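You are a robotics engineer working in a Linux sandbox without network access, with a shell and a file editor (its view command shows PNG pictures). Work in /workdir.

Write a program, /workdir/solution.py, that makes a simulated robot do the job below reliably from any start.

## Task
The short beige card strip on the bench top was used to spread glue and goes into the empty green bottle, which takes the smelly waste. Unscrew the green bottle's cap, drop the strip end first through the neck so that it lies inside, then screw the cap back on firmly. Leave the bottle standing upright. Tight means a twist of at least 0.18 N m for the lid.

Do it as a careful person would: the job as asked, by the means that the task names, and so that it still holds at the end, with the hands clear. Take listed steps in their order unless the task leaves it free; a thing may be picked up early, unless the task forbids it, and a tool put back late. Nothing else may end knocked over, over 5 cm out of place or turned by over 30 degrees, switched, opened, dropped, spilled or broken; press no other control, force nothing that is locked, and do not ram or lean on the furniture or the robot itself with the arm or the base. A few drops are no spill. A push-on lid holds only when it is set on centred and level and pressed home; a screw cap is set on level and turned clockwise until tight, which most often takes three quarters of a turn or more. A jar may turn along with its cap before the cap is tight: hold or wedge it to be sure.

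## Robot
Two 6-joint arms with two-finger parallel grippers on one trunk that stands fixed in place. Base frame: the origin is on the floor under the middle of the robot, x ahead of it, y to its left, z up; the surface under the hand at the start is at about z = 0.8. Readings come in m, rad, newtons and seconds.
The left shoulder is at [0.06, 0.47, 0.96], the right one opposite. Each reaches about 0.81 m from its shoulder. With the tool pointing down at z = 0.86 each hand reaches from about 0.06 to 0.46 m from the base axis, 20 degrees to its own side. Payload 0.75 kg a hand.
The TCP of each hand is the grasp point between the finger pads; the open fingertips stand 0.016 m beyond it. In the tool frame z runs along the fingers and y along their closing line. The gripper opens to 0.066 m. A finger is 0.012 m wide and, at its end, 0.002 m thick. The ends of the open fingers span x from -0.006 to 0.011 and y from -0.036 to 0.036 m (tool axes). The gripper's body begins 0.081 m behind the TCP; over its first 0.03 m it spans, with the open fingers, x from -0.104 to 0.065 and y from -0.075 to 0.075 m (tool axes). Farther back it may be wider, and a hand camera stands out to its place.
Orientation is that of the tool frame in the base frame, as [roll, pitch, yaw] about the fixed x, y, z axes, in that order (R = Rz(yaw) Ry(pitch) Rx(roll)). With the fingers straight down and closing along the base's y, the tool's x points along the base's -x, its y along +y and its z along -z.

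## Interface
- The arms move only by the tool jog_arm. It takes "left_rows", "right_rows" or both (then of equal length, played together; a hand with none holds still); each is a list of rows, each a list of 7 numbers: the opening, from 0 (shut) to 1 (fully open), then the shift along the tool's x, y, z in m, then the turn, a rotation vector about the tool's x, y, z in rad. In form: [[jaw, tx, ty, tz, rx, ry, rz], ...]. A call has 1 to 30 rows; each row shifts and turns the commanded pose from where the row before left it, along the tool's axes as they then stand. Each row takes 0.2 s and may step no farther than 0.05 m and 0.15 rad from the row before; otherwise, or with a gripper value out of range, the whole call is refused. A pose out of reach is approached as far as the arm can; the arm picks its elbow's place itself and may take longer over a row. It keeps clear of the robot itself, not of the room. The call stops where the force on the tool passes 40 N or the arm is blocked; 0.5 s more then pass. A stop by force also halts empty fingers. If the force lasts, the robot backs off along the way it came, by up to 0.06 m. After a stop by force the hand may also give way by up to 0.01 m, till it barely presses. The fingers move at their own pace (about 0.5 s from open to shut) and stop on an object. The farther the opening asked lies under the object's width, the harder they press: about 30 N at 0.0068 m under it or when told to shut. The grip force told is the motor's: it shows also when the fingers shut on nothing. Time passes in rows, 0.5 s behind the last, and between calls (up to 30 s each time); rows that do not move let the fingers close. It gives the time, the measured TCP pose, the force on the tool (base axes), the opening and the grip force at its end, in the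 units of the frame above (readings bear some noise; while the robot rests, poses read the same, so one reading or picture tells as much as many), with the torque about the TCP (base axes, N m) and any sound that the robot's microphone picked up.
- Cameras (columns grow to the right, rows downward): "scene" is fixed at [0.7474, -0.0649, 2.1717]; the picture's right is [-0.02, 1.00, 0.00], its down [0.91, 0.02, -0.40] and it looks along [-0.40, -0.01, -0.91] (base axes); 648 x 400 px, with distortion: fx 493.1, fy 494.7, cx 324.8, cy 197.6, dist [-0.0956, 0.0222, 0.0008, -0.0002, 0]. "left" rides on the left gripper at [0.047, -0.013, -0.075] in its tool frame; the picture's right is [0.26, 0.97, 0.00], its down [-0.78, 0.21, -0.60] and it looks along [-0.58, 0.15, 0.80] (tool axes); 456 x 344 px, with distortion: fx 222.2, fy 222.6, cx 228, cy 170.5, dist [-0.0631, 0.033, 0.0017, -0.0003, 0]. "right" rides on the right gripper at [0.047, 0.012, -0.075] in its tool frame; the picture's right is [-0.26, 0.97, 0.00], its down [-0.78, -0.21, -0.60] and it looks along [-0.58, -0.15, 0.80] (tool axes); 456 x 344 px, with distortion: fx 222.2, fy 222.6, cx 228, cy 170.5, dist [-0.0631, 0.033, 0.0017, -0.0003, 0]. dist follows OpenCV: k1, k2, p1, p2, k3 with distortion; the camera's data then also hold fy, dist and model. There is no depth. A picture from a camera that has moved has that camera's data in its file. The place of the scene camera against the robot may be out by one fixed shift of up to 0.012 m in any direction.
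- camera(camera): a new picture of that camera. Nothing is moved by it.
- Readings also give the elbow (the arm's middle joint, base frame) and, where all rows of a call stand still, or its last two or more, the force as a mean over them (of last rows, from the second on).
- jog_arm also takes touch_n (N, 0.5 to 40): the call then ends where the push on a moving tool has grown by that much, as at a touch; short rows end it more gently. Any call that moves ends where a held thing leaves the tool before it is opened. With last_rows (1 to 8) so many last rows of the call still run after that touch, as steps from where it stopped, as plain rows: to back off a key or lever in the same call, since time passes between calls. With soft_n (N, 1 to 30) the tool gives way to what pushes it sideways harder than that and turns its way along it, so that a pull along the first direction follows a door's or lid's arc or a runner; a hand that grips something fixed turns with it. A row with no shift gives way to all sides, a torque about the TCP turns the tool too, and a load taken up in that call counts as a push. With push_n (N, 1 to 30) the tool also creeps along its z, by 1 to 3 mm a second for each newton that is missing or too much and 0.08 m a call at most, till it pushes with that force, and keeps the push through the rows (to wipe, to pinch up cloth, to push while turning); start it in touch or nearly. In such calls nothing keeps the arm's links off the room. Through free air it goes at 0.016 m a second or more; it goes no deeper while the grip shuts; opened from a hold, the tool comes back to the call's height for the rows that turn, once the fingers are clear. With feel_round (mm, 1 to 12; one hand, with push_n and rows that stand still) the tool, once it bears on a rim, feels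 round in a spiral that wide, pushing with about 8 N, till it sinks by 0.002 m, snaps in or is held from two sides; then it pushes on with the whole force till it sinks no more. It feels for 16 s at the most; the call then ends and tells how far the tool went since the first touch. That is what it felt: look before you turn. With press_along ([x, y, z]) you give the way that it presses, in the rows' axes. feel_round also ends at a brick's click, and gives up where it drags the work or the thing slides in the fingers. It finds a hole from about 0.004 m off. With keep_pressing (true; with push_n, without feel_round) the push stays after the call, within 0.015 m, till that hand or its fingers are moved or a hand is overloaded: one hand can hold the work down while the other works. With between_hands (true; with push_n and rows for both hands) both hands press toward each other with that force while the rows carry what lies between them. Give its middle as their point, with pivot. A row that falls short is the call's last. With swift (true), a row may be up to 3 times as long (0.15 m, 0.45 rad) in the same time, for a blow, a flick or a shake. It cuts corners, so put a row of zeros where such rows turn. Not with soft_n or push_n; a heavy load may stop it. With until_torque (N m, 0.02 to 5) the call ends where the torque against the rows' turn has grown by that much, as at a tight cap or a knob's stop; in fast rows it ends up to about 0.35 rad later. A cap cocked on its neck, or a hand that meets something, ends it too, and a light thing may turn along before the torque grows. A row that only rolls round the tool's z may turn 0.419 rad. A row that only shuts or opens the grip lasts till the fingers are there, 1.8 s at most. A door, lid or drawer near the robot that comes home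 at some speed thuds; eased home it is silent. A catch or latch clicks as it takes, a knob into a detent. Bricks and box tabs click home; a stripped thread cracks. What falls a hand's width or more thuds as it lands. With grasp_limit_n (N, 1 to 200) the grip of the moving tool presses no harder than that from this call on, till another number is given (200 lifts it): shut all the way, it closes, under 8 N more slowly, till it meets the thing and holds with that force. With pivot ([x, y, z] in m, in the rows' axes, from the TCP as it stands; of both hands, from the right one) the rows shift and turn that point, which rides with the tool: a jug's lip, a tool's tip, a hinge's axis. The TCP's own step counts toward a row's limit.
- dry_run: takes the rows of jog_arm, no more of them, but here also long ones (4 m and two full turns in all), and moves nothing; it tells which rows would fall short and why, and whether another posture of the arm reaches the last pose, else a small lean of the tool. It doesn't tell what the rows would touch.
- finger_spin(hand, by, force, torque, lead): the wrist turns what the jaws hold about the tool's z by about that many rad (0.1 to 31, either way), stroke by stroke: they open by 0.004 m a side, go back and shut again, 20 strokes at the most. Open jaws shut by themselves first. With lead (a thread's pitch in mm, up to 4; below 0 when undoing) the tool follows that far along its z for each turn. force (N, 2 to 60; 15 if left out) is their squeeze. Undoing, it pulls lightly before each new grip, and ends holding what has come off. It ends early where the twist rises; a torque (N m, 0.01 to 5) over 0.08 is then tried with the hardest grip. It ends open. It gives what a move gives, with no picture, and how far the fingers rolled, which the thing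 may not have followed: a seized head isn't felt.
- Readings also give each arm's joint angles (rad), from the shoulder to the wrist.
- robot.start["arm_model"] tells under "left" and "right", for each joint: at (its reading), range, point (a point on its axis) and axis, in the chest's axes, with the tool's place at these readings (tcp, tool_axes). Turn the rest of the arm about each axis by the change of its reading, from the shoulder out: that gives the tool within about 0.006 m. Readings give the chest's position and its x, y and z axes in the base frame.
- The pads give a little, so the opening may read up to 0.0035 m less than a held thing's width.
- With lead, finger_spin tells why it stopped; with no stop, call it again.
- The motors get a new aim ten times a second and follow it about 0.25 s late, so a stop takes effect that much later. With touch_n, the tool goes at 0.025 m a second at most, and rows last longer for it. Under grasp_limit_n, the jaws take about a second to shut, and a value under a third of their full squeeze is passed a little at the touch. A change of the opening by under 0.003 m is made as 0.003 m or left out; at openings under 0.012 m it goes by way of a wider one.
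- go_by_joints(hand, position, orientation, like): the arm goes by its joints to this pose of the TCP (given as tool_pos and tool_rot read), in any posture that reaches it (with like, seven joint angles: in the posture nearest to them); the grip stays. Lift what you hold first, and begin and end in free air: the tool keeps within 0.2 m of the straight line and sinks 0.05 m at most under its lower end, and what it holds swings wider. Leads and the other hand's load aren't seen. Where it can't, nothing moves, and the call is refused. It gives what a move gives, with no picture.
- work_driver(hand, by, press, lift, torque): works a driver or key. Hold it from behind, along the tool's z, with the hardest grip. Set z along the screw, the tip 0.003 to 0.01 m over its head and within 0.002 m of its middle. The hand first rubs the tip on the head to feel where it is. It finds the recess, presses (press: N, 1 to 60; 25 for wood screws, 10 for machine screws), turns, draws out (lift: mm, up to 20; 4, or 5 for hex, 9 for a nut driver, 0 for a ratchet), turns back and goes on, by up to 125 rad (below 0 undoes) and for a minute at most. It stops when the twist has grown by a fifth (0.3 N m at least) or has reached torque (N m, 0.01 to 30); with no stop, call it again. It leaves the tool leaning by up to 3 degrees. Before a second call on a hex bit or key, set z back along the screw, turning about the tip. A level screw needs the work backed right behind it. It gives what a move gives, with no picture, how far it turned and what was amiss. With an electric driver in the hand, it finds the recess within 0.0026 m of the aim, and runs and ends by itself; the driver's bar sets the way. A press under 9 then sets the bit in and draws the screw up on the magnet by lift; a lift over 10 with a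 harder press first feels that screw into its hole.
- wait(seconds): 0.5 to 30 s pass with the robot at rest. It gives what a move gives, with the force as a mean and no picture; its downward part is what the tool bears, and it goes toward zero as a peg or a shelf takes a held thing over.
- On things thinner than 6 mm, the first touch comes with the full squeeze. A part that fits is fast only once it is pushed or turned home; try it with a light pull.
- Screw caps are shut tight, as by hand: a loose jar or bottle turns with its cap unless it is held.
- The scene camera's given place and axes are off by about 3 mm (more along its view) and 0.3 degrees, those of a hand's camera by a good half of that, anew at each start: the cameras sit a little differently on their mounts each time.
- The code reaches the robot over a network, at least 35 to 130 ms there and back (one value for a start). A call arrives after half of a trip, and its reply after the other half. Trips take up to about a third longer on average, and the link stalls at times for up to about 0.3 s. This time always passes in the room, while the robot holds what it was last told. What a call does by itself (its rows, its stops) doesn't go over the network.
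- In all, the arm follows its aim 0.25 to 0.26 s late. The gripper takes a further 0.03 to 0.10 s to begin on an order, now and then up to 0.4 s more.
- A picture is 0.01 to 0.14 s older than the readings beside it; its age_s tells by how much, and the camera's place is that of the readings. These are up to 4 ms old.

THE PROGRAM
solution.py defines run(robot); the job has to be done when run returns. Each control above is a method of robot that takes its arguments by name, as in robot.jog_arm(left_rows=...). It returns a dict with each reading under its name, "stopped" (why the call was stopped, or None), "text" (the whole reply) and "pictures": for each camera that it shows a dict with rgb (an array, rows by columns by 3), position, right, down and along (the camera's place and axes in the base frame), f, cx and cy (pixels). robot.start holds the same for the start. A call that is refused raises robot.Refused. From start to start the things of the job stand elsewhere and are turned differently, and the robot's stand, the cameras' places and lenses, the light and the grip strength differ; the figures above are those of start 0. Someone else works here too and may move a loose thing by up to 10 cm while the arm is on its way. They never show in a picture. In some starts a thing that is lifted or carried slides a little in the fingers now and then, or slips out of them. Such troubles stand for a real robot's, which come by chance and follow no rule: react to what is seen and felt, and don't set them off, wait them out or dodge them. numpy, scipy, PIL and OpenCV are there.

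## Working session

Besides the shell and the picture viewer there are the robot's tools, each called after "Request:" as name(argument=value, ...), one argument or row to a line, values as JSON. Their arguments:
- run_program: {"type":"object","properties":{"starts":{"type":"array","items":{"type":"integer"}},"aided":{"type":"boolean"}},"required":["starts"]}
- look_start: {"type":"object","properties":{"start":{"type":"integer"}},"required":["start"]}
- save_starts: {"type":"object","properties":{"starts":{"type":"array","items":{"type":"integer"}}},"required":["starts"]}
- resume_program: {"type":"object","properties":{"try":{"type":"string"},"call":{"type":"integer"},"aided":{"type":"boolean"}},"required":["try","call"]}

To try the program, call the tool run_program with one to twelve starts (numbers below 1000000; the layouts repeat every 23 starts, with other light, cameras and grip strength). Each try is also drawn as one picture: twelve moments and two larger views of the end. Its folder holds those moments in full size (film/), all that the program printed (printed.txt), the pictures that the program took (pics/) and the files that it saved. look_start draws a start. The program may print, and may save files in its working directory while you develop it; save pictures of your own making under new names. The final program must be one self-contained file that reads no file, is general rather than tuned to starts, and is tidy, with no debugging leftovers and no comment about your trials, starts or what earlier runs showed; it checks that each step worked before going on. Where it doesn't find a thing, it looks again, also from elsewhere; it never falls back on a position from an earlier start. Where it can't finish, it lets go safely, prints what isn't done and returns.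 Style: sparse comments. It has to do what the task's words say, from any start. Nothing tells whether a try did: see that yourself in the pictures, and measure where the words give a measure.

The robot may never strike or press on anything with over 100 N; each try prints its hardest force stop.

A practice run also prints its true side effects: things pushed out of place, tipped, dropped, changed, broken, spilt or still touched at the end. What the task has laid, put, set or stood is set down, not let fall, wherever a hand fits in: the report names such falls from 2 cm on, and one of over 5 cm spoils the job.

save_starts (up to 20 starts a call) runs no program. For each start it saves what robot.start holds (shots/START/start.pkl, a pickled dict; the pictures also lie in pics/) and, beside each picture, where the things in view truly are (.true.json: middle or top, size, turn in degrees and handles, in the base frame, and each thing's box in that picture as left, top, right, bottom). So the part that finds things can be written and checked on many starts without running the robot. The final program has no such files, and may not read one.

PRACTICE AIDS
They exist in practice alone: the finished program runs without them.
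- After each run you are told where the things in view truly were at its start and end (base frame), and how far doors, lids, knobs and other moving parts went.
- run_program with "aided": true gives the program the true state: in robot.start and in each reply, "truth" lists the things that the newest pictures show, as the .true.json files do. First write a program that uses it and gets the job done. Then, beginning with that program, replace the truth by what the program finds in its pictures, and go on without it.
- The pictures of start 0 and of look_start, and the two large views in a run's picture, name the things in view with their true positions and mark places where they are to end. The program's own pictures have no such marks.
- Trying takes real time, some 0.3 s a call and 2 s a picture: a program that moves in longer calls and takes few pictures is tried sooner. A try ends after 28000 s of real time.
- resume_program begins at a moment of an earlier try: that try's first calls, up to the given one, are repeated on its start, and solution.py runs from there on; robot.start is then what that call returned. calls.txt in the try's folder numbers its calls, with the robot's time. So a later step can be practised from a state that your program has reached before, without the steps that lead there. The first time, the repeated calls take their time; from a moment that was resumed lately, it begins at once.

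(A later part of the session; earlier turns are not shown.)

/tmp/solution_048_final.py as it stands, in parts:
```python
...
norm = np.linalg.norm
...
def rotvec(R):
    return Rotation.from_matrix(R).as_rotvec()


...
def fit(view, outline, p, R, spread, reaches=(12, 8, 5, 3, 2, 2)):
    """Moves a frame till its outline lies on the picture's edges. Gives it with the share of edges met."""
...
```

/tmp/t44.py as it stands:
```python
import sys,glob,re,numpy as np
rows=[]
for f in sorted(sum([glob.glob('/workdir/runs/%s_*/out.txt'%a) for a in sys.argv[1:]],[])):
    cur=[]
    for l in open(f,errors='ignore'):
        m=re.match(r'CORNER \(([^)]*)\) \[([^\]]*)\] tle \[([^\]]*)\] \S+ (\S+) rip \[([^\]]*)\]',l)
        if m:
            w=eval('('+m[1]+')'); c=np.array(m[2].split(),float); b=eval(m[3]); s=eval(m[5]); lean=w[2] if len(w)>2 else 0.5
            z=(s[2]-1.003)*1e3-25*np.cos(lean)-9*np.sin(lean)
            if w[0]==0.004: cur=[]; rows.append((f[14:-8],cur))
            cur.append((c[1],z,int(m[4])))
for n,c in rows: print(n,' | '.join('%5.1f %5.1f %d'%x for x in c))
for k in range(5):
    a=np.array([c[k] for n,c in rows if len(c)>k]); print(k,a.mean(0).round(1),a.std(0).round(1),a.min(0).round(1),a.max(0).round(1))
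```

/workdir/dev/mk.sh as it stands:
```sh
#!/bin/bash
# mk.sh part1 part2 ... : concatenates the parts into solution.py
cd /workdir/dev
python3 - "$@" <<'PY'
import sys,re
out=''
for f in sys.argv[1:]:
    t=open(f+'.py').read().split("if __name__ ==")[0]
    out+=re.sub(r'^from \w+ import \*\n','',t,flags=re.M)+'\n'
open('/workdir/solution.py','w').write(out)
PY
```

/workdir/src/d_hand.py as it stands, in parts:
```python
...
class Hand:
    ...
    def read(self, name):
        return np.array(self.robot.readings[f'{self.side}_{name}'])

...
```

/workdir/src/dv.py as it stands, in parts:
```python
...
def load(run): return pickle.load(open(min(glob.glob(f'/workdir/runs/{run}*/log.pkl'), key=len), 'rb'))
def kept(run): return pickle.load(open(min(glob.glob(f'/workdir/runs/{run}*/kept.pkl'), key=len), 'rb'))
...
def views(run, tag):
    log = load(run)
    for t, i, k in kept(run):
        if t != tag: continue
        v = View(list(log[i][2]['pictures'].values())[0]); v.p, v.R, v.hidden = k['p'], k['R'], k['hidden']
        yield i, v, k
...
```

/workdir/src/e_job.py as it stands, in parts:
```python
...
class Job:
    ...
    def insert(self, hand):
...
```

View /tmp/m.png

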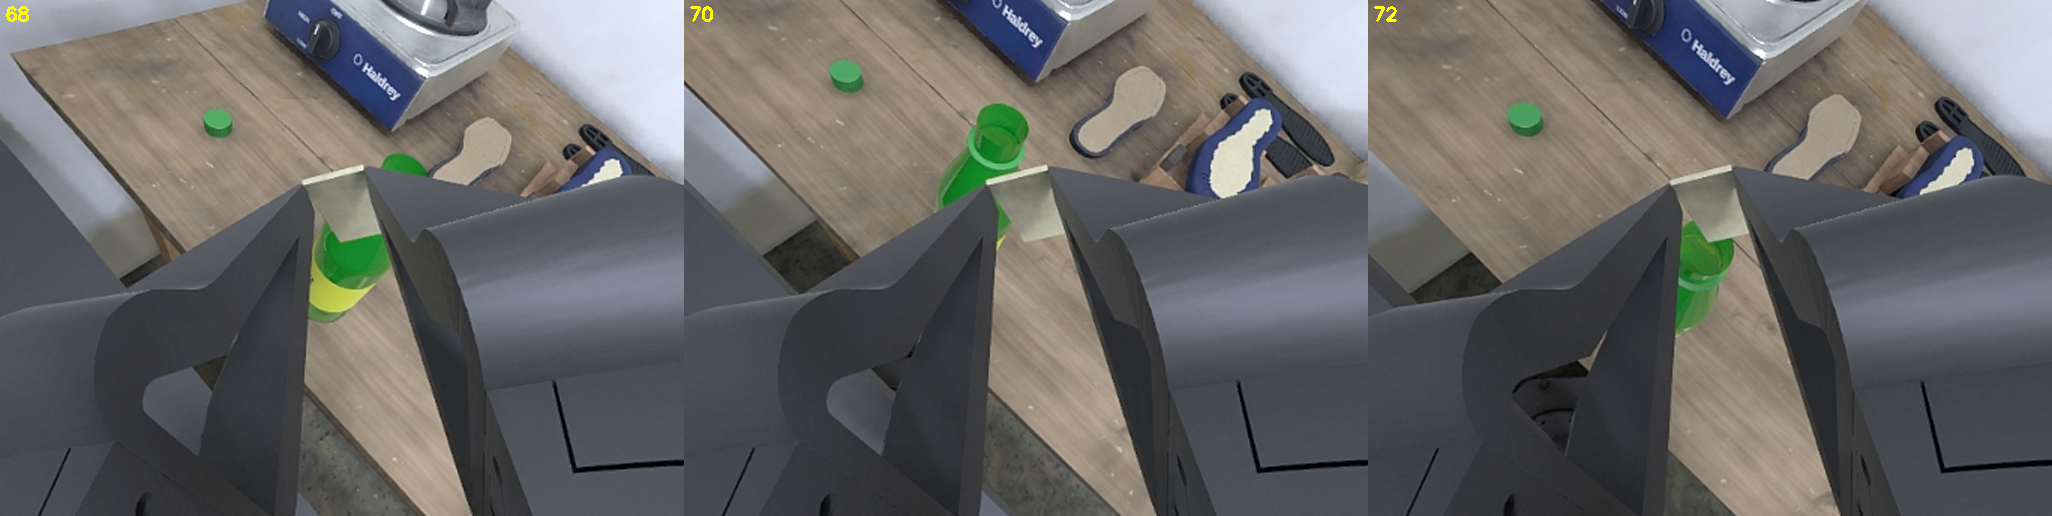

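```bash
cd /workdir; cat > /tmp/t48.py <<'E'
import sys,glob,re,numpy as np
np.set_printoptions(suppress=True,linewidth=200,precision=2)
rows=[];names=[]
for f in sorted(glob.glob('/workdir/runs/0[345]*/out.txt')):
    L=open(f,errors='ignore').read()
    if '--- live' in L: continue
    held=None; mouths=[]
    for l in L.split('\n'):
        m=re.match(r'held strip \[([^\]]*)\] \[([^\]]*)\] (\S+)',l)
        if m: held=np.r_[np.array(m[1].split(),float),np.array(m[2].split(),float)]
        m=re.match(r'bottle \[[^\]]*\] \S+ \[([^\]]*)\] \[([^\]]*)\]',l)
        if m: mouths.append(np.array(m[2].split(),float)[2]*1e3-1003)
        m=re.match(r'CORNER \(([^)]*)\) \[([^\]]*)\] tle \[([^\]]*)\] \S+ (\S+) rip \[([^\]]*)\]',l)
        if m:
            w=eval('('+m[1]+')')
            if w[0]!=0.004: continue
            c=np.array(m[2].split(),float); s=eval(m[5]); lean=0.5
            z=(s[2]-1.003)*1e3-25*np.cos(lean)-9*np.sin(lean)
            rows.append([z-c[1],held[0],held[2],held[4],mouths[-3],mouths[-2],mouths[-1]]); names.append(f[14:-8])
A=np.array(rows); print(len(A),A.mean(0),A.std(0)); print(np.corrcoef(A.T)[0])
for cols in ([1],[1,2,3],[5,6],[4,5,6],[1,5,6],[1,2,3,4,5,6]):
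    X=np.c_[np.ones(len(A)),A[:,cols]]; k=np.linalg.lstsq(X,A[:,0],rcond=None)[0]; r=A[:,0]-X@k; print(cols,k,r.std().round(2),r.min().round(1),r.max().round(1))
for i in np.argsort(A[:,0])[[0,1,2,3,4,5,-4,-3,-2,-1]]: print(names[i],A[i])
E
python3 /tmp/t48.py
```

```text
82 [-0.58  0.92 -1.35  1.34  1.48  2.55 -0.72] [1.93 1.41 2.27 2.63 1.07 1.49 1.85]
[ 1.    0.42  0.29 -0.55 -0.09  0.09  0.24]
[1] [-1.11  0.57] 1.75 -3.9 3.9
[1, 2, 3] [-0.29  0.34  0.17 -0.28] 1.52 -3.0 3.4
[5, 6] [-0.3  -0.03  0.26] 1.87 -6.1 3.4
[4, 5, 6] [-0.16 -0.87  0.43  0.32] 1.78 -5.7 3.3
[1, 5, 6] [-0.77  0.55 -0.06  0.23] 1.71 -4.0 3.0
[1, 2, 3, 4, 5, 6] [-0.04  0.31  0.1  -0.27 -0.58  0.26  0.18] 1.47 -2.8 3.3
057_start141 [-6.45 -3.3  -1.5   7.9   2.8   4.    0.4 ]
044_start119 [-5.05 -0.4  -2.6   6.5   1.3   2.6  -0.6 ]
044_start112 [-4.05  0.5  -3.3   1.6   2.6   2.2  -1.7 ]
057_start145 [-3.95  1.9  -1.7   3.6   1.3   0.4  -0.8 ]
048_start130 [-3.75  0.9  -5.4   0.8   1.1   2.3  -3.5 ]
057_start149 [-3.65 -1.2  -4.3  10.3   1.3   2.4  -1.  ]
044_start118 [ 2.45  1.2  -2.1  -0.7   1.2   2.1  -1.5 ]
046_start500012 [ 2.65  1.5   1.5  -1.    1.7   2.3   1.7 ]
044_start125 [ 2.85  1.4  -0.6  -1.    3.2   4.6   1.5 ]
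044_start121 [ 2.95  2.4  -0.4  -0.6   1.3   3.2   1.9 ]
```

```bash
cd /workdir; cat > /tmp/t49.py <<'E'
import sys,re,os; sys.path.insert(0,'/workdir/src')
from dv import *
from e_job import *
builtins.note=lambda *a:None
data=[]
for d in sorted(glob.glob('/workdir/runs/0[345]*')):
    if not os.path.exists(d+'/kept.pkl'): continue
    L=open(d+'/out.txt',errors='ignore').read()
    if '--- live' in L or 'CORNER (0.004' not in L: continue
    errs={}; pic=None; held=None
    for l in L.split('\n'):
        m=re.match(r'  #(\d+) pic',l)
        if m: pic=int(m[1])
        if l.startswith('held strip'): held=pic
        m=re.match(r'CORNER \((0.004,[^)]*)\) \[([^\]]*)\] tle \[([^\]]*)\] \S+ (\S+) rip \[([^\]]*)\] \S+ (\S+)',l)
        if m:
            c=np.array(m[2].split(),float); s=eval(m[5]); z=(s[2]-1.003)*1e3-25*np.cos(.5)-9*np.sin(.5)
            errs[held]=(z-c[1],int(m[6]))
    if not errs: continue
    for i,v,k in views(d.split('/')[-1],'load'):
        if i in errs and k['name']=='strip' and 'seats' in k: data.append((d[14:],i,v,k,errs[i]))
pickle.dump(data,open('/tmp/stripdata.pkl','wb')); print(len(data))
E
python3 /tmp/t49.py; cat > /tmp/t50.py <<'E'
import sys,re,os; sys.path.insert(0,'/workdir/src')
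from dv import *
from e_job import *
data=pickle.load(open('/tmp/stripdata.pkl','rb'))
for sx,x0 in ((0.002,0),(0.0006,0.001),(0.0003,0.001),(0.00015,0.001),(0.00015,0.002)):
    rows=[]
    for name,i,v,k,(err,tilt) in data:
        p,R=k['pose']; free=k['tip'][2]; out=partial(strip_outline,free=free)
        fits=[fit(v,out,p+R@(o+A[:,0]*x0),R@A,[sx,0.003,0.004,0.02,0.1],(7,4,3,2,2)) for o,A in k['seats'][::2]]
        f=max(fits,key=lambda f:f[2]); o0,A0=k['seats'][0]
        old=k['origin']+k['axes']@k['tip']; new=f[0]+f[1]@k['tip']; dl=(k['axes'].T@(new-old))*1e3
        rows.append([err+dl[2]*np.cos(.5),f[2],(A0.T@(R.T@(f[0]-p)-o0))[0]*1e3,np.degrees(rotvec(k['axes'].T@f[1]))[1],dl[0],dl[1]])
    A=np.array(rows); print(sx,x0,'mean',A.mean(0).round(2),'std',A.std(0).round(2),'min',A.min(0).round(2),'max',A.max(0).round(2),flush=True)
E
time python3 /tmp/t50.py
```

```text
82
0.002 0 mean [-0.46  0.97  1.   -0.07  0.   -0.02] std [1.74 0.04 1.34 0.67 0.69 0.31] min [-4.84  0.79 -1.75 -3.46 -2.43 -1.1 ] max [3.64 1.   4.08 1.77 1.93 0.79]
0.0006 0.001 mean [-0.56  0.97  0.98 -0.06 -0.02 -0.01] std [1.84 0.04 0.69 0.79 0.87 0.43] min [-3.96  0.78 -1.26 -3.41 -2.54 -1.03] max [4.01 1.   2.36 1.52 2.12 1.52]
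0.0003 0.001 mean [-0.71  0.97  0.85  0.01 -0.1   0.01] std [2.05 0.04 0.66 0.84 0.94 0.46] min [-4.9   0.78 -1.35 -3.35 -2.61 -1.01] max [4.09 1.   2.24 1.58 1.99 1.61]
0.00015 0.001 mean [-0.66  0.97  0.89 -0.01 -0.07  0.  ] std [2.03 0.04 0.7  0.83 0.93 0.46] min [-6.34  0.78 -1.38 -3.34 -2.63 -1.32] max [4.11 1.   2.21 1.6  2.7  1.65]
0.00015 0.002 mean [ 0.6   0.97  1.87 -0.48  0.56 -0.24] std [2.17 0.03 0.75 0.76 0.87 0.42] min [-4.55  0.81 -0.45 -3.27 -1.86 -1.39] max [5.09 1.   3.29 1.7  3.39 0.66]
real	3m23.667s
user	3m23.343s
sys	0m0.400s
```

```bash
cd /workdir; python3 - <<'E'
import glob,re,numpy as np,os
tot=0
for f in sorted(glob.glob('runs/0[345]*/out.txt')):
    L=open(f,errors='ignore').read()
    if '--- live' in L: continue
    L=L.split('\n'); t0=None
    for i,l in enumerate(L):
        m=re.match(r'  ([rl]) grip 0 (0.01[678]\d*)',l)
        if m: t0=i; tot+=1
        if t0 and l.startswith('STOP') and 'left the tool' in l:
            seg=[x for x in L[t0:i+3] if re.match(r'  [rl] t\d',x)]
            if not seg or 'gap 0.01' not in L[t0] and 'grip 0 0.01' not in L[t0]: continue
            T=[int(re.match(r'  . t(\d+)',x)[1]) for x in seg]
            pos=re.search(r'\[([^\]]*)\]',[x for x in L[i:i+3] if re.match(r'  [rl] t\d',x)][0])[1]
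            land=[re.search(r'rip (\[[^\]]*\] \S+ \S+)',x) for x in L[i:i+120] if ' pic ' in x and 'rip' in x]
            print(f[5:-8],'dt',T[-1]-T[0],'corners',sum(x.startswith('CORNER') for x in L[t0:i]),'at',pos,'->',land[0][1] if land else None)
            t0=None
print(tot)
E
```

```text
033_start24 dt 28 corners 0 at  0.4067 -0.0357  1.0529 -> [0.43, -0.022, 0.801] -67 0
033_start25 dt 28 corners 2 at 0.2766 0.1559 1.0322 -> [0.352, 0.191, 0.801] 127 0
033_start28 dt 26 corners 3 at 0.2827 0.1455 1.0324 -> [0.26, 0.101, 0.801] -142 0
033_start28 dt 29 corners 4 at 0.291  0.1525 1.0312 -> [0.352, 0.236, 0.801] -120 180
033_start40 dt 2 corners 0 at 0.4425 0.0706 0.9058 -> [0.459, 0.068, 0.801] 118 0
033_start45 dt 27 corners 3 at 0.2834 0.1356 1.0318 -> [0.357, 0.241, 0.801] 51 0
036_start24 dt 10 corners 0 at 0.3506 0.1712 1.2771 -> [0.321, 0.179, 0.801] 174 0
036_start40 dt 0 corners 0 at 0.4387 0.0709 0.8373 -> [0.441, 0.091, 0.801] 86 0
039_start104 dt 3 corners 0 at  0.3441 -0.0454  0.9178 -> [0.359, -0.065, 0.801] 96 0
039_start107 dt 0 corners 0 at  0.511  -0.0763  0.8406 -> [0.512, -0.07, 0.801] -130 0
039_start107 dt 0 corners 0 at  0.506  -0.0707  0.8366 -> [0.509, -0.067, 0.801] -147 0
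040_start106 dt 2 corners 0 at  0.4848 -0.0703  0.9223 -> [0.479, -0.075, 0.801] -61 0
040_start112 dt 38 corners 2 at 0.3334 0.1158 1.0309 -> [0.387, 0.167, 0.801] 166 0
040_start113 dt 2 corners 0 at 0.3916 0.0658 0.8946 -> [0.391, 0.083, 0.801] 112 0
040_start116 dt 32 corners 2 at 0.3444 0.1243 1.0393 -> [0.381, 0.181, 0.801] -29 180
044_start119 dt 0 corners 0 at 0.3893 0.0556 0.8348 -> [0.383, 0.069, 0.801] -92 0
046_start500012 dt 46 corners 4 at 0.3048 0.125  1.029  -> [0.409, 0.181, 0.801] 120 180
046_start500012 dt 6 corners 0 at 0.4454 0.1891 1.0599 -> [0.488, 0.169, 0.809] -1 90
057_start141 dt 26 corners 1 at 0.2923 0.1004 1.0343 -> [0.186, 0.19, 0.001] -137 0
057_start143 dt 5 corners 0 at 0.3633 0.0015 0.9184 -> [0.361, -0.012, 0.801] 111 0
057_start143 dt 0 corners 0 at  0.3689 -0.0223  0.8385 -> [0.363, -0.013, 0.801] 119 0
057_start149 dt 35 corners 2 at 0.3236 0.1178 1.0321 -> [0.328, 0.209, 0.801] -96 0
121
```

```bash
cd /workdir; grep -h "CORNER\|TIP moved\|MOUTH\|left the tool" runs/046_start500012/out.txt | cut -c1-130 | head -24; python3 /tmp/t44.py 044 046 2>/dev/null
```

```text
MOUTH [-0.9 -0.6  0.8]
CORNER (0.004, -0.004) [ 2.7 -5.9  1.3] tle [0.32, 0.135, 0.901] 56 0 rip [0.312, 0.141, 1.026] 143 91 lid [0.366, 0.332, 0.808] -
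CORNER (0.011, -0.005) [10.  -4.7  0.1] tle [0.319, 0.136, 0.902] 56 1 rip [0.306, 0.145, 1.027] 143 90 lid [0.366, 0.332, 0.808] 
TIP moved [ 0.3 -0.   0.5]
CORNER (0.012, -0.007, 0.25) [12.5 -4.1 -0.8] tle [0.32, 0.136, 0.902] 56 0 rip [0.308, 0.141, 1.03] 145 91 lid [0.366, 0.332, 0.8
CORNER (0.012, -0.012, 0) [12.9 -5.3  0.2] tle [0.32, 0.136, 0.902] 56 0 rip [0.313, 0.138, 1.028] 141 90 lid [0.366, 0.332, 0.808
STOP stopped in row 13 (right hand): the held thing left the tool; the commanded pose is now the measured one
Setback in drop_strip: stopped in row 13 (right hand): the held thing left the tool; the commanded pose is now the measured one
STOP stopped in row 6 (left hand): the held thing left the tool; the commanded pose is now the measured one
Setback in drop_strip: stopped in row 6 (left hand): the held thing left the tool; the commanded pose is now the measured one
044_start112  -3.2  -7.3 0 |  -4.6  -8.3 1 |  -9.5 -11.4 2 | -13.1 -15.0 0 | -14.5 -16.0 0
044_start116  -3.6  -2.3 0 |  -7.6  -6.3 2 |  -6.9  -7.4 1 |  -9.5 -11.0 1 | -17.5 -19.0 0
044_start118  -3.7  -1.3 0 |  -6.7  -4.3 1 |  -5.4  -4.4 1 | -11.1 -10.0 1 | -17.9 -18.0 0
044_start119  -1.2  -6.3 0 |  -3.7  -8.3 1 |  -6.3 -10.4 1 | -16.4 -22.0 1 | -17.9 -23.0 0
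044_start120  -1.6  -4.3 0 |  -5.3  -8.3 1 |  -8.8 -12.4 1 | -13.0 -16.0 1 | -16.4 -19.0 0
044_start121  -5.2  -2.3 0 |  -5.8  -3.3 1 |  -8.5  -4.4 1 | -10.3  -6.0 0 | -19.6 -15.0 0
044_start122  -7.4  -7.3 0 |  -6.0  -5.3 0 |  -4.9  -3.4 1 | -13.1 -11.0 0 | -16.4 -15.0 0
044_start123  -3.9  -3.3 0 |  -5.4  -4.3 1 |  -6.4  -4.4 1 | -11.7 -10.0 0 | -20.1 -18.0 0
044_start124  -5.3  -3.3 0 |  -5.7  -4.3 1 |  -5.5  -3.4 1 | -11.1  -9.0 1 | -18.8 -17.0 0
044_start125  -4.1  -1.3 0 |  -6.1  -2.3 1 |  -5.3  -3.4 1 | -12.7 -11.0 0 | -17.6 -16.0 0
044_start126  -7.4  -8.3 0 |  -0.6  -1.3 0 |  -7.3  -8.4 1 | -11.9 -13.0 1 | -18.0 -19.0 0
044_start127   1.2   0.7 0 |  -3.2  -4.3 1 |  -8.7  -8.4 1 | -11.1 -11.0 0 | -17.7 -19.0 0
046_start500002  -2.3  -0.3 0 |  -6.2  -3.3 1 |  -8.5  -6.4 1 | -11.5  -9.0 1 | -18.5 -16.0 0
046_start500008  -5.2  -4.3 0 |  -5.5  -4.3 1 |  -7.0  -7.4 1 | -12.8 -13.0 1 | -17.7 -18.0 0
046_start500012  -5.9  -3.3 0 |  -4.7  -2.3 1 |  -4.1   0.6 0 |  -5.3   0.0 0
0 [-3.9 -3.6  0. ] [2.2 2.6 0. ] [-7.4 -8.3  0. ] [1.2 0.7 0. ]
1 [-5.1 -4.7  0.9] [1.6 2.2 0.4] [-7.6 -8.3  0. ] [-0.6 -1.3  2. ]
2 [-6.9 -6.4  1. ] [1.6 3.4 0.4] [ -9.5 -12.4   0. ] [-4.1  0.6  2. ]
3 [-11.6 -11.1   0.5] [2.3 4.7 0.5] [-16.4 -22.    0. ] [-5.3  0.   1. ]
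4 [-17.8 -17.7   0. ] [1.3 2.1 0. ] [-20.1 -23.    0. ] [-14.5 -15.    0. ]
```

```bash
cd /workdir; cat > /tmp/t51.py <<'E'
import sys,re,os; sys.path.insert(0,'/workdir/src')
from dv import *
from e_job import *
from multiprocessing import Pool
cv2.setNumThreads(1)
data=pickle.load(open('/tmp/stripdata.pkl','rb'))
def one(j):
    name,i,v,k,(err,tilt)=data[j]
    p,R=k['pose']; free=k['tip'][2]; out=partial(strip_outline,free=free); o0,A0=k['seats'][0]; old=k['origin']+k['axes']@k['tip']; rows=[]
    for o,A in k['seats']:
        f=fit(v,out,p+R@o,R@A,[0.002,0.003,0.004,0.02,0.1],(7,4,3,2,2)); dl=(k['axes'].T@(f[0]+f[1]@k['tip']-old))*1e3
        rows.append([f[2],err+dl[2]*np.cos(.5),*(A0.T@(R.T@(f[0]-p)-o0)*1e3),np.degrees(rotvec((R@A0).T@f[1]))[1],dl[0],dl[1],len(v.dbg['uv'])])
    return name,err,np.array(rows)
with Pool(2) as P: res=P.map(one,range(len(data)))
pickle.dump(res,open('/tmp/stripfits.pkl','wb'))
E
OMP_NUM_THREADS=1 python3 /tmp/t51.py; cat > /tmp/t52.py <<'E'
import pickle,numpy as np
np.set_printoptions(suppress=True,linewidth=200,precision=2)
res=pickle.load(open('/tmp/stripfits.pkl','rb'))
def show(n,v): v=np.array(v); print(n.ljust(16),v.mean().round(2),v.std().round(2),np.sort(v)[[0,1,2,-3,-2,-1]])
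show('now',[e for n,e,A in res])
G=[A[A[:,0]>A[:,0].max()-0.05] for n,e,A in res]
show('best',[A[A[:,0].argmax(),1] for A in G])
show('mean',[A[:,1].mean() for A in G])
show('median',[np.median(A[:,1]) for A in G])
show('near origin',[A[np.linalg.norm(A[:,2:5],axis=1).argmin(),1] for A in G])
for x0 in (0,1,2): show('near x %d'%x0,[A[np.abs(A[:,2]-x0).argmin(),1] for A in G])
print(np.percentile([A[:,1].std() for A in G],[10,50,90,100]),np.percentile([len(A) for A in G],[0,10,50,90]),np.percentile([A[:,-1].mean() for A in G],[0,10,50,90]))
for (n,e,A),g in zip(res,G):
    if n in('057_start141','044_start119','057_start149'): print(n,round(e,1)); print(np.unique(g[:,:6].round(1),axis=0)[::3])
E
python3 /tmp/t52.py
```

```text
now              -0.58 1.93 [-6.45 -5.05 -4.05  2.65  2.85  2.95]
best             -0.59 1.7 [-4.92 -4.52 -4.23  2.45  3.23  3.64]
mean             -0.67 1.66 [-5.59 -5.08 -4.73  2.28  3.13  3.66]
median           -0.56 1.69 [-4.88 -4.53 -4.32  2.86  3.06  3.77]
near origin      -0.53 1.74 [-4.44 -4.05 -3.75  2.53  2.65  2.8 ]
near x 0         -1.37 1.81 [-7.48 -5.05 -4.92  1.49  2.35  3.38]
near x 1         -0.49 1.88 [-4.14 -4.05 -3.95  2.71  2.93  4.11]
near x 2         -0.01 1.84 [-4.14 -4.05 -3.95  3.26  3.9   4.35]
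[0.22 0.75 1.59 2.23] [ 4.   7.  15.  20.9] [63.8  69.34 76.   89.85]
044_start119 -5.1
[[ 1.  -5.1 -0.4 -0.4 -2.6  6.5]
 [ 1.  -1.3  2.7 -0.7  1.4  5.1]
 [ 1.  -0.6  3.2 -0.7  2.1  4.8]]
057_start141 -6.5
[[ 1.  -6.5 -3.3  2.2 -1.5  7.9]
 [ 1.  -2.2 -0.1  1.2  3.   6.6]
 [ 1.  -1.5  0.5  1.   3.7  6.3]
 [ 1.  -0.8  1.   0.9  4.4  6.1]
 [ 1.  -0.5  1.3  0.8  4.8  6. ]
 [ 1.   0.   1.7  0.7  5.3  5.8]
 [ 1.   0.9  2.3  0.5  6.2  5.6]
 [ 1.   1.3  2.6  0.3  6.6  5.5]]
057_start149 -3.7
[[ 1.  -3.7 -1.2  2.2 -4.3 10.3]
 [ 1.   0.5  2.1  1.1 -0.   9. ]
 [ 1.   0.6  2.2  1.1  0.1  9. ]
 [ 1.   1.2  2.7  1.   0.7  8.7]]
057_start149 0.2
[[ 0.9 -3.9  0.4 -1.6 -4.7  2.6]
 [ 0.9  0.2  3.2 -0.3 -0.1  1.3]
 [ 1.  -4.1  0.3 -1.7 -5.   2.7]
 [ 1.   1.   3.7 -0.   0.7  1.1]]
```

```bash
cd /workdir/src && ls -la && wc -l *.py && cat mk.sh
```

```text
total 152
drwxr-xr-x 2 agent agent  4096 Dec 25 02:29 .
drwxr-xr-x 8 agent agent  4096 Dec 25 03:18 ..
-rw-r--r-- 1 agent agent  3481 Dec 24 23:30 a_geo.py
-rw-r--r-- 1 agent agent  6135 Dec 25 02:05 b_bench.py
-rw-r--r-- 1 agent agent 13493 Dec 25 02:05 c_see.py
-rw-r--r-- 1 agent agent 14823 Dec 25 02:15 d_hand.py
-rw-r--r-- 1 agent agent  1482 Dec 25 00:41 dv.py
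-rw-r--r-- 1 agent agent 32568 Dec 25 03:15 e_job.py
-rw-r--r-- 1 agent agent 24375 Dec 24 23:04 e_job_old.py
-rwxr-xr-x 1 agent agent   580 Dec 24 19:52 mk.sh
-rw-r--r-- 1 agent agent  2898 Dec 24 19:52 x1.py
-rw-r--r-- 1 agent agent  1916 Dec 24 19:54 x2.py
-rw-r--r-- 1 agent agent  3001 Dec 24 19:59 x3.py
-rw-r--r-- 1 agent agent  1145 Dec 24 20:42 x4.py
-rw-r--r-- 1 agent agent   899 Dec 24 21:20 x5.py
-rw-r--r-- 1 agent agent  2358 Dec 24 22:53 x6.py
-rw-r--r-- 1 agent agent   313 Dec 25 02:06 x7.py
-rw-r--r-- 1 agent agent   737 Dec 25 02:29 x8.py
-rw-r--r-- 1 agent agent  2079 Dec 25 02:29 z_dev.py
   115 a_geo.py
   117 b_bench.py
   241 c_see.py
   297 d_hand.py
    26 dv.py
   710 e_job.py
   534 e_job_old.py
    45 x1.py
    32 x2.py
    48 x3.py
    32 x4.py
    32 x5.py
    62 x6.py
     7 x7.py
    19 x8.py
    46 z_dev.py
  2363 total
#!/bin/bash
# mk.sh main [run call] : dev build;  mk.sh main final : clean build
cd /workdir/src
python3 - "$@" <<'PY'
import sys,re
a=sys.argv[1:]; final=a[-1]=='final'
out=''
for f in ['a_geo','b_bench','c_see','d_hand']+a[0].split(',')+([] if final else ['z_dev']):
    out+=re.sub(r'^from \w+ import \*\n+','\n\n',open(f+'.py').read(),flags=re.M)
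if final:
    out=re.sub(r'^.*#D\n','',out,flags=re.M)
    out=re.sub(r'\n{4,}','\n\n\n',out)
elif len(a)>2: out+='REPLAY = (%r, %s)\n'%(a[1],a[2])
open('/workdir/solution.py','w').write(out)
compile(out,'solution.py','exec')
PY
```

```bash
cd /workdir/src && cat c_see.py
```

```text
from b_bench import *

# Shapes in metres. The profiles of round things are rows of height and radius.
NECK_R, RING_R, RING_Z, RIM = 0.0127, 0.0163, 0.1863, 0.203
CAP_R, CAP_H, CAP_TOP = 0.0162, 0.016, 0.206
BODY = np.array([[0.0, 0.026], [0.006, 0.0301], [0.129, 0.0297], [0.1806, NECK_R], [RIM, NECK_R]])
LABEL, TAPER = (0.04, 0.102), 0.33
STRIP_L, STRIP_W = 0.05, 0.018
CAP = np.array([[-CAP_H, CAP_R], [0.0, CAP_R]])
CAPPED = np.r_[BODY[:-1], [[CAP_TOP - CAP_H - 1e-5, NECK_R]], CAP + [CAP_TOP, 0]]
GREEN, PALE, RED, ANY = np.array([[-0.5, 1, -0.5], [0.5, 0, 0.5], [1, -0.3, 0], [0, 0, 0]])


def greenness(view):
    f = blur(view.rgb, 0.8)
    return np.clip(f @ GREEN / (f.mean(2) + 15) / 0.12 - 1, 0, 1).astype(np.float32)


def spot(view, profile, near, span):
    """Where on the bench an upright solid of this profile best covers the picture's green, and how well."""
    seen = (~view.hidden).astype(np.float32)
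    green = greenness(view) * seen
    heights = np.linspace(*profile[[0, -1], 0], 16)[1:-1]
    widths = np.interp(heights, *profile.T)[:, None] * [-0.8, -0.4, 0, 0.4, 0.8, -1.4, 1.4]
    for pitch in (0.008, 0.002):
        steps = np.arange(-span, span + 1e-4, pitch)
        feet = grid(near[0] + steps, near[1] + steps).reshape(-1, 1, 1, 3)
        across = unit(np.cross(UP, feet - view.p))
        uv = view.project(feet + (heights - profile[0, 0])[:, None, None] * UP + widths[..., None] * across)
        hit, known = (sample(v, uv.reshape(len(feet), -1, 2)).reshape(uv.shape[:3]).mean(1) for v in (green, seen))
        cover = hit[:, :5].mean(1)
        score = cover + 0.4 * (1 - known[:, :5].mean(1)) - 0.5 * hit[:, 5:].mean(1)
        best, feet = score.argmax(), feet.reshape(-1, 3)
        near, span = feet[(score > score[best] - 0.02) & (apart(feet, feet[best]) < 0.02)].mean(0), 0.014
    return near, cover[best]


def find_edges(image, uv, normals, tints, reach):
    """Along each normal, the offset and height of the step at which the tint falls off."""
    offsets = np.arange(-reach - 2, reach + 2.01, 0.5)
    along = normals[:, ::-1] * [1, -1]
    lines = uv[:, None] + offsets[:, None] * normals[:, None]
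    colours = np.mean([sample(image, lines + k * along[:, None]) for k in (-1.5, 0, 1.5)], axis=0)
    drop, offsets = colours[:, :-4] - colours[:, 4:], offsets[2:-2]
    step = np.where(tints.any(1)[:, None], np.einsum('ijk,ik->ij', drop, tints), norm(drop, axis=2))
    a, b, c = step[:, :-2], step[:, 1:-1], step[:, 2:]
    height = b * ((b >= a) & (b >= c))
    pick = np.arange(len(uv)), (height * np.exp(-0.5 * (offsets[1:-1] / reach) ** 2)).argmax(1)
    fraction = (a - c)[pick] / np.minimum((a - 2 * b + c)[pick], -1e-6)
    return offsets[1:-1][pick[1]] + 0.25 * np.clip(fraction, -1, 1), height[pick]


def fit(view, outline, p, R, spread, reaches=(12, 8, 5, 3, 2, 2)):
    """Moves a frame till its outline lies on the picture's edges. Gives it with the share of edges met."""
    start, start_axes, prior = p, R, np.r_[spread, 1e-4] ** -2.0
    for reach in reaches:
        points, normals, tints = outline(R.T @ (view.p - p))
        points, normals = p + points @ R.T, normals @ R.T
        uv = view.project(points)
        keep = view.shows(uv) & ((points - view.p) @ view.R[:, 2] > 0.01)
        if keep.sum() < 12:
            return start, start_axes, 0.0
        points, normals, tints, uv = points[keep], normals[keep], tints[keep], uv[keep]
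        flow = np.stack([view.project(points + 1e-4 * axis) - uv for axis in np.eye(3)], -1) / 1e-4
        along = np.einsum('ijk,ik->ij', flow, np.cross(normals, points - view.p))
        outward = unit(along[:, ::-1] * [1, -1])
        outward *= np.sign(np.einsum('ij,ijk,ik->i', outward, flow, normals))[:, None]
        offset, height = find_edges(view.soft, uv, outward, tints, reach)
        slope = np.einsum('ij,ijk->ik', outward, flow)
        J = np.c_[slope @ R, np.cross(points - p, slope) @ R]
        moved, step = np.r_[R.T @ (p - start), rotvec(start_axes.T @ R)], np.zeros(6)
        for scale in reach / np.array([1, 2, 4, 4]):
            weight = np.clip(height / 15 - 0.2, 0, 1) / (1 + ((offset - J @ step) / max(scale, 0.6)) ** 2) ** 2
            weight /= max(scale, 1.0) ** 2
            H = J.T @ (J * weight[:, None]) + np.diag(prior)
            step = np.linalg.solve(H, J.T @ (weight * offset) - prior * moved)
        p, R = p + R @ step[:3], R @ turn(step[3:])
    view.dbg = dict(uv=uv, good=(np.abs(offset - J @ step) < 1.2) & (height > 6), res=offset - J @ step, X=(points - p) @ R, out=outward, height=height, J=J, offset=offset, slope=slope @ R)  #D
    return p, R, np.mean((np.abs(offset - J @ step) < 1.2) & (height > 6))


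def pierced(points, eye, profile, begin, end):
    """Whether the lines of sight cut the solid between these distances beyond the points."""
    along = points[:, None] + np.arange(begin, end, 0.002)[:, None] * unit(points - eye)[:, None]
    return (norm(along[..., :2], axis=-1) < np.interp(along[..., 2], *profile.T, left=0, right=0) - 3e-4).any(1)


def flanks(eye, profile, heights):
    radius = np.interp(heights, *profile.T)
    slope = (np.interp(heights + 5e-4, *profile.T) - np.interp(heights - 5e-4, *profile.T)) / 1e-3
    cosine = (radius - slope * (heights - eye[2])) / norm(eye[:2])
    seen = np.abs(cosine) < 0.98
    angle = bearing(eye) + np.r_[np.arccos(cosine[seen]), -np.arccos(cosine[seen])]
    radius, slope, heights = (np.tile(v[seen], 2) for v in (radius, slope, heights))
    out = np.c_[np.cos(angle), np.sin(angle)]
    return np.c_[out * radius[:, None], heights], np.c_[out, -slope]


def circle(eye, radius, height):
    """Points of a level circle, their outward normals as seen, and how far each faces the eye."""
    angle = np.linspace(0, 2 * np.pi, 60, endpoint=False)
    out = np.c_[np.cos(angle), np.sin(angle), 0 * angle]
    points = out * radius + height * UP
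    normals = unit(np.cross(np.cross(UP, out), points - eye))
    return points, normals * np.sign((normals * out).sum(1))[:, None], (unit(eye - points) * out).sum(1)


def rims(profile):
    return np.concatenate([circle(UP, radius, height)[0] for height, radius in profile])


def gather(parts):
    return [np.concatenate(v) for v in zip(*((p, n, np.broadcast_to(t, p.shape)) for p, n, t in parts))]


def bottle_outline(eye, capped):
    profile, radius, height = (CAPPED, CAP_R, CAP_TOP) if capped else (BODY, NECK_R, RIM)
    parts = [(*flanks(eye, BODY, np.arange(0.008, 0.178, 0.003)), GREEN)]
    for level, sign in zip(LABEL, (-1, 1)):
        points, normals, facing = circle(eye, 0.03, level)
        near = facing > 0.15
        parts.append((points[near], normals[near] * sign * np.sign(normals[near, 2:]), RED))
    shoulder, normals, facing = circle(eye, *BODY[2, ::-1])
    crease = (facing < 0) & (facing + TAPER * unit(eye - shoulder)[:, 2] > 0)
    parts.append((shoulder[crease], normals[crease], GREEN))
    top, top_normals, facing = circle(eye, radius, height)
    outer = (facing > 0) != (eye[2] > height)
    heads = [(*flanks(eye, profile, np.arange(0.192, height - 0.001, 0.002)), capped),
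             (top[outer], top_normals[outer], capped)]
    if eye[2] > RING_Z:
        heads.append((*circle(eye, RING_R, RING_Z)[:2], True))
    for points, normals, pale in heads:
        backed = pierced(points, eye, BODY, 0.004, 0.22)
        parts.append((points[~backed], normals[~backed], GREEN))
        if pale:
            parts.append((points[backed], normals[backed], PALE))
    if capped and eye[2] > height:
        parts.append((top[~outer], top_normals[~outer], ANY))
    points, normals, tints = gather(parts)
    seen = ~pierced(points, eye, profile, -0.22, -0.003)
    return points[seen], normals[seen], tints[seen]


def strip_outline(eye, free):
    """In a frame at the pinch, with z toward the free end and y across the strip. The lit rear end has two edges."""
    face, half, rear = 0.001 * np.sign(eye[0]), STRIP_W / 2, free - STRIP_L
    parts = []
    for a, b, outward, tint in (((face, -half, free), (face, half, free), (0, 0, 1), (RED - GREEN) / 4),
                                ((face, -half, rear), (face, half, rear), (0, 0, 1), PALE),
                                ((-face, -half, rear), (-face, half, rear), (0, 0, -1), PALE),
                                ((face, -half, rear), (face, -half, free), (0, -1, 0), ANY),
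                                ((face, half, rear), (face, half, free), (0, 1, 0), ANY)):
        points = np.linspace(a, b, int(norm(np.subtract(a, b)) / 0.001))[1:-1]
        normals = unit(np.cross(points[-1] - points[0], points - eye))
        parts.append((points, normals * np.sign(normals @ outward)[:, None], tint))
    return gather(parts)


def cap_outline(eye):
    """In a frame at the middle of the cap's top."""
    top, top_normals, facing = circle(eye, CAP_R, 0.0)
    low, low_normals, low_facing = circle(eye, CAP_R, -CAP_H)
    return gather([(top, top_normals, np.where(facing[:, None] > 0, ANY, GREEN)),
                   (low[low_facing > 0], low_normals[low_facing > 0], GREEN),
                   (*flanks(eye, CAP, np.arange(-0.014, -0.001, 0.002)), GREEN)])


def against_wood(view, low, high, height):
    """The picture laid flat in cells of a millimetre: points, colours, wood, and log colours over the wood's around."""
    points = grid(np.arange(low[0], high[0], 0.001), np.arange(low[1], high[1], 0.001), BENCH + height)
    uv = view.project(points)
    colour = blur(sample(view.rgb, uv) + 2, 0.7)
    wood = sample(patched(wood_mask(view.rgb), 2).astype(np.float32), uv, cv2.INTER_NEAREST)
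    wood *= (points - view.p) @ view.R[:, 2] > 0.02

    def widely(image):
        small = cv2.resize(image, None, fx=0.125, fy=0.125, interpolation=cv2.INTER_AREA)
        return cv2.resize(blur(small, 4), image.shape[1::-1])

    share = widely(wood) + 1e-5
    contrast = np.log(colour / (widely(colour * wood[..., None]) / share[..., None] + 1e-3))
    return points, colour, wood, contrast.transpose(2, 0, 1) * (share > 0.05)


def patches(mask, least, most):
    """The mask's parts with so many cells, each with a margin and with the ring beyond that."""
    count, label, stats, _ = cv2.connectedComponentsWithStats(mask.astype(np.uint8))
    for k in range(1, count):
        if least < stats[k, 4] < most:
            near = morph(label == k, cv2.MORPH_DILATE, 3)
            yield label == k, near, morph(label == k, cv2.MORPH_DILATE, 8) & ~near


def extent(points):
    """The length, width and place (middle and axis) of a patch."""
    spread, axes = np.linalg.eigh(np.cov(points[:, :2].T))
    return *np.sqrt(12 * spread[::-1]), (on_bench(points.mean(0)), np.r_[axes[:, 1], 0])


def strip_in(view, low, high):
    """The place of the pale patch between two corners of the bench that is shaped like the strip, or None."""
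    points, colour, wood, (red, green, blue) = against_wood(view, low, high, 0.002)
    pale = morph((green > 0.25) & (blue > 0.15) & (green > red) & (red > 0.1), cv2.MORPH_OPEN, 2)
    outside = np.pad(colour[1:-1, 1:-1].max(2) < 3, 1, constant_values=True)
    found = []
    for core, near, around in patches(pale, 400, 2000):
        halfway = (np.median(colour[core, 1]) + np.median(colour[around, 1])) / 2
        patch = points[morph(near & (colour[..., 1] > halfway), cv2.MORPH_OPEN, 1)]
        if len(patch) < 100 or outside[near].any():
            continue
        length, width, place = extent(patch)
        misfit = [(length - STRIP_L) / 0.005, (width - STRIP_W) / 0.003,
                  (1 - len(patch) * 1e-6 / (length * width)) / 0.06, (1 - wood[around].mean()) / 0.3]
        found.append((norm(misfit) ** 2, place))
    note('strip', [(round(a, 1), b.round(4), round(np.degrees(bearing(c)))) for a, (b, c) in sorted(found, key=lambda f: f[0])[:2]])  #D
    misfit, place = min(found, key=lambda f: f[0], default=(np.inf, None))
    return place if misfit < 3 else None


def upright_strip_in(view, bench):
    """The place of a new streak of the card's hue, as the fixed camera shows the strip on an edge, or None."""
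    points, _, wood, now = against_wood(view, *bench.corners, STRIP_W / 2)
    red, green, _ = now - against_wood(bench.view, *bench.corners, STRIP_W / 2)[3]
    hue = blur(np.minimum(green - red, now[1] - now[0]), 1.5)
    for core, _, around in patches(hue > 0.035, 120, 1500):
        length, _, place = extent(points[core])
        note('streak', core.sum(), round(length, 3), round(hue[core].max(), 3), round(wood[around].mean(), 2), place[0].round(3), round(np.degrees(bearing(place[1]))))  #D
        if 0.025 < length < 0.07 and 0.06 < hue[core].max() < 0.2 and wood[around].mean() > 0.9:
            return place
    return None


def card_in_mouth(view, mouth):
    """Whether the mouth, seen from above, shows a patch that is about as pale as the wood around and yellower."""
    steps = np.arange(-0.008, 0.0081, 0.0005)
    points = grid(mouth[0] + steps, mouth[1] + steps, mouth[2])
    wood = np.median(view.rgb[wood_mask(view.rgb)], axis=0)
    red, green, blue = np.log((sample(view.soft, view.project(points)) + 2) / (wood + 2)).transpose(2, 0, 1)
    card = (green > -0.9) & (green - red > 0.03) & (green - red < 0.25) & (np.abs(green - blue) < 0.3)
    note('inside', morph(card & (apart(points, mouth) < 0.008), cv2.MORPH_OPEN, 2).sum(), np.round([np.median(v[card]) for v in (red, green, blue)], 2))  #D
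    return morph(card & (apart(points, mouth) < 0.008), cv2.MORPH_OPEN, 2).sum() > 40
```

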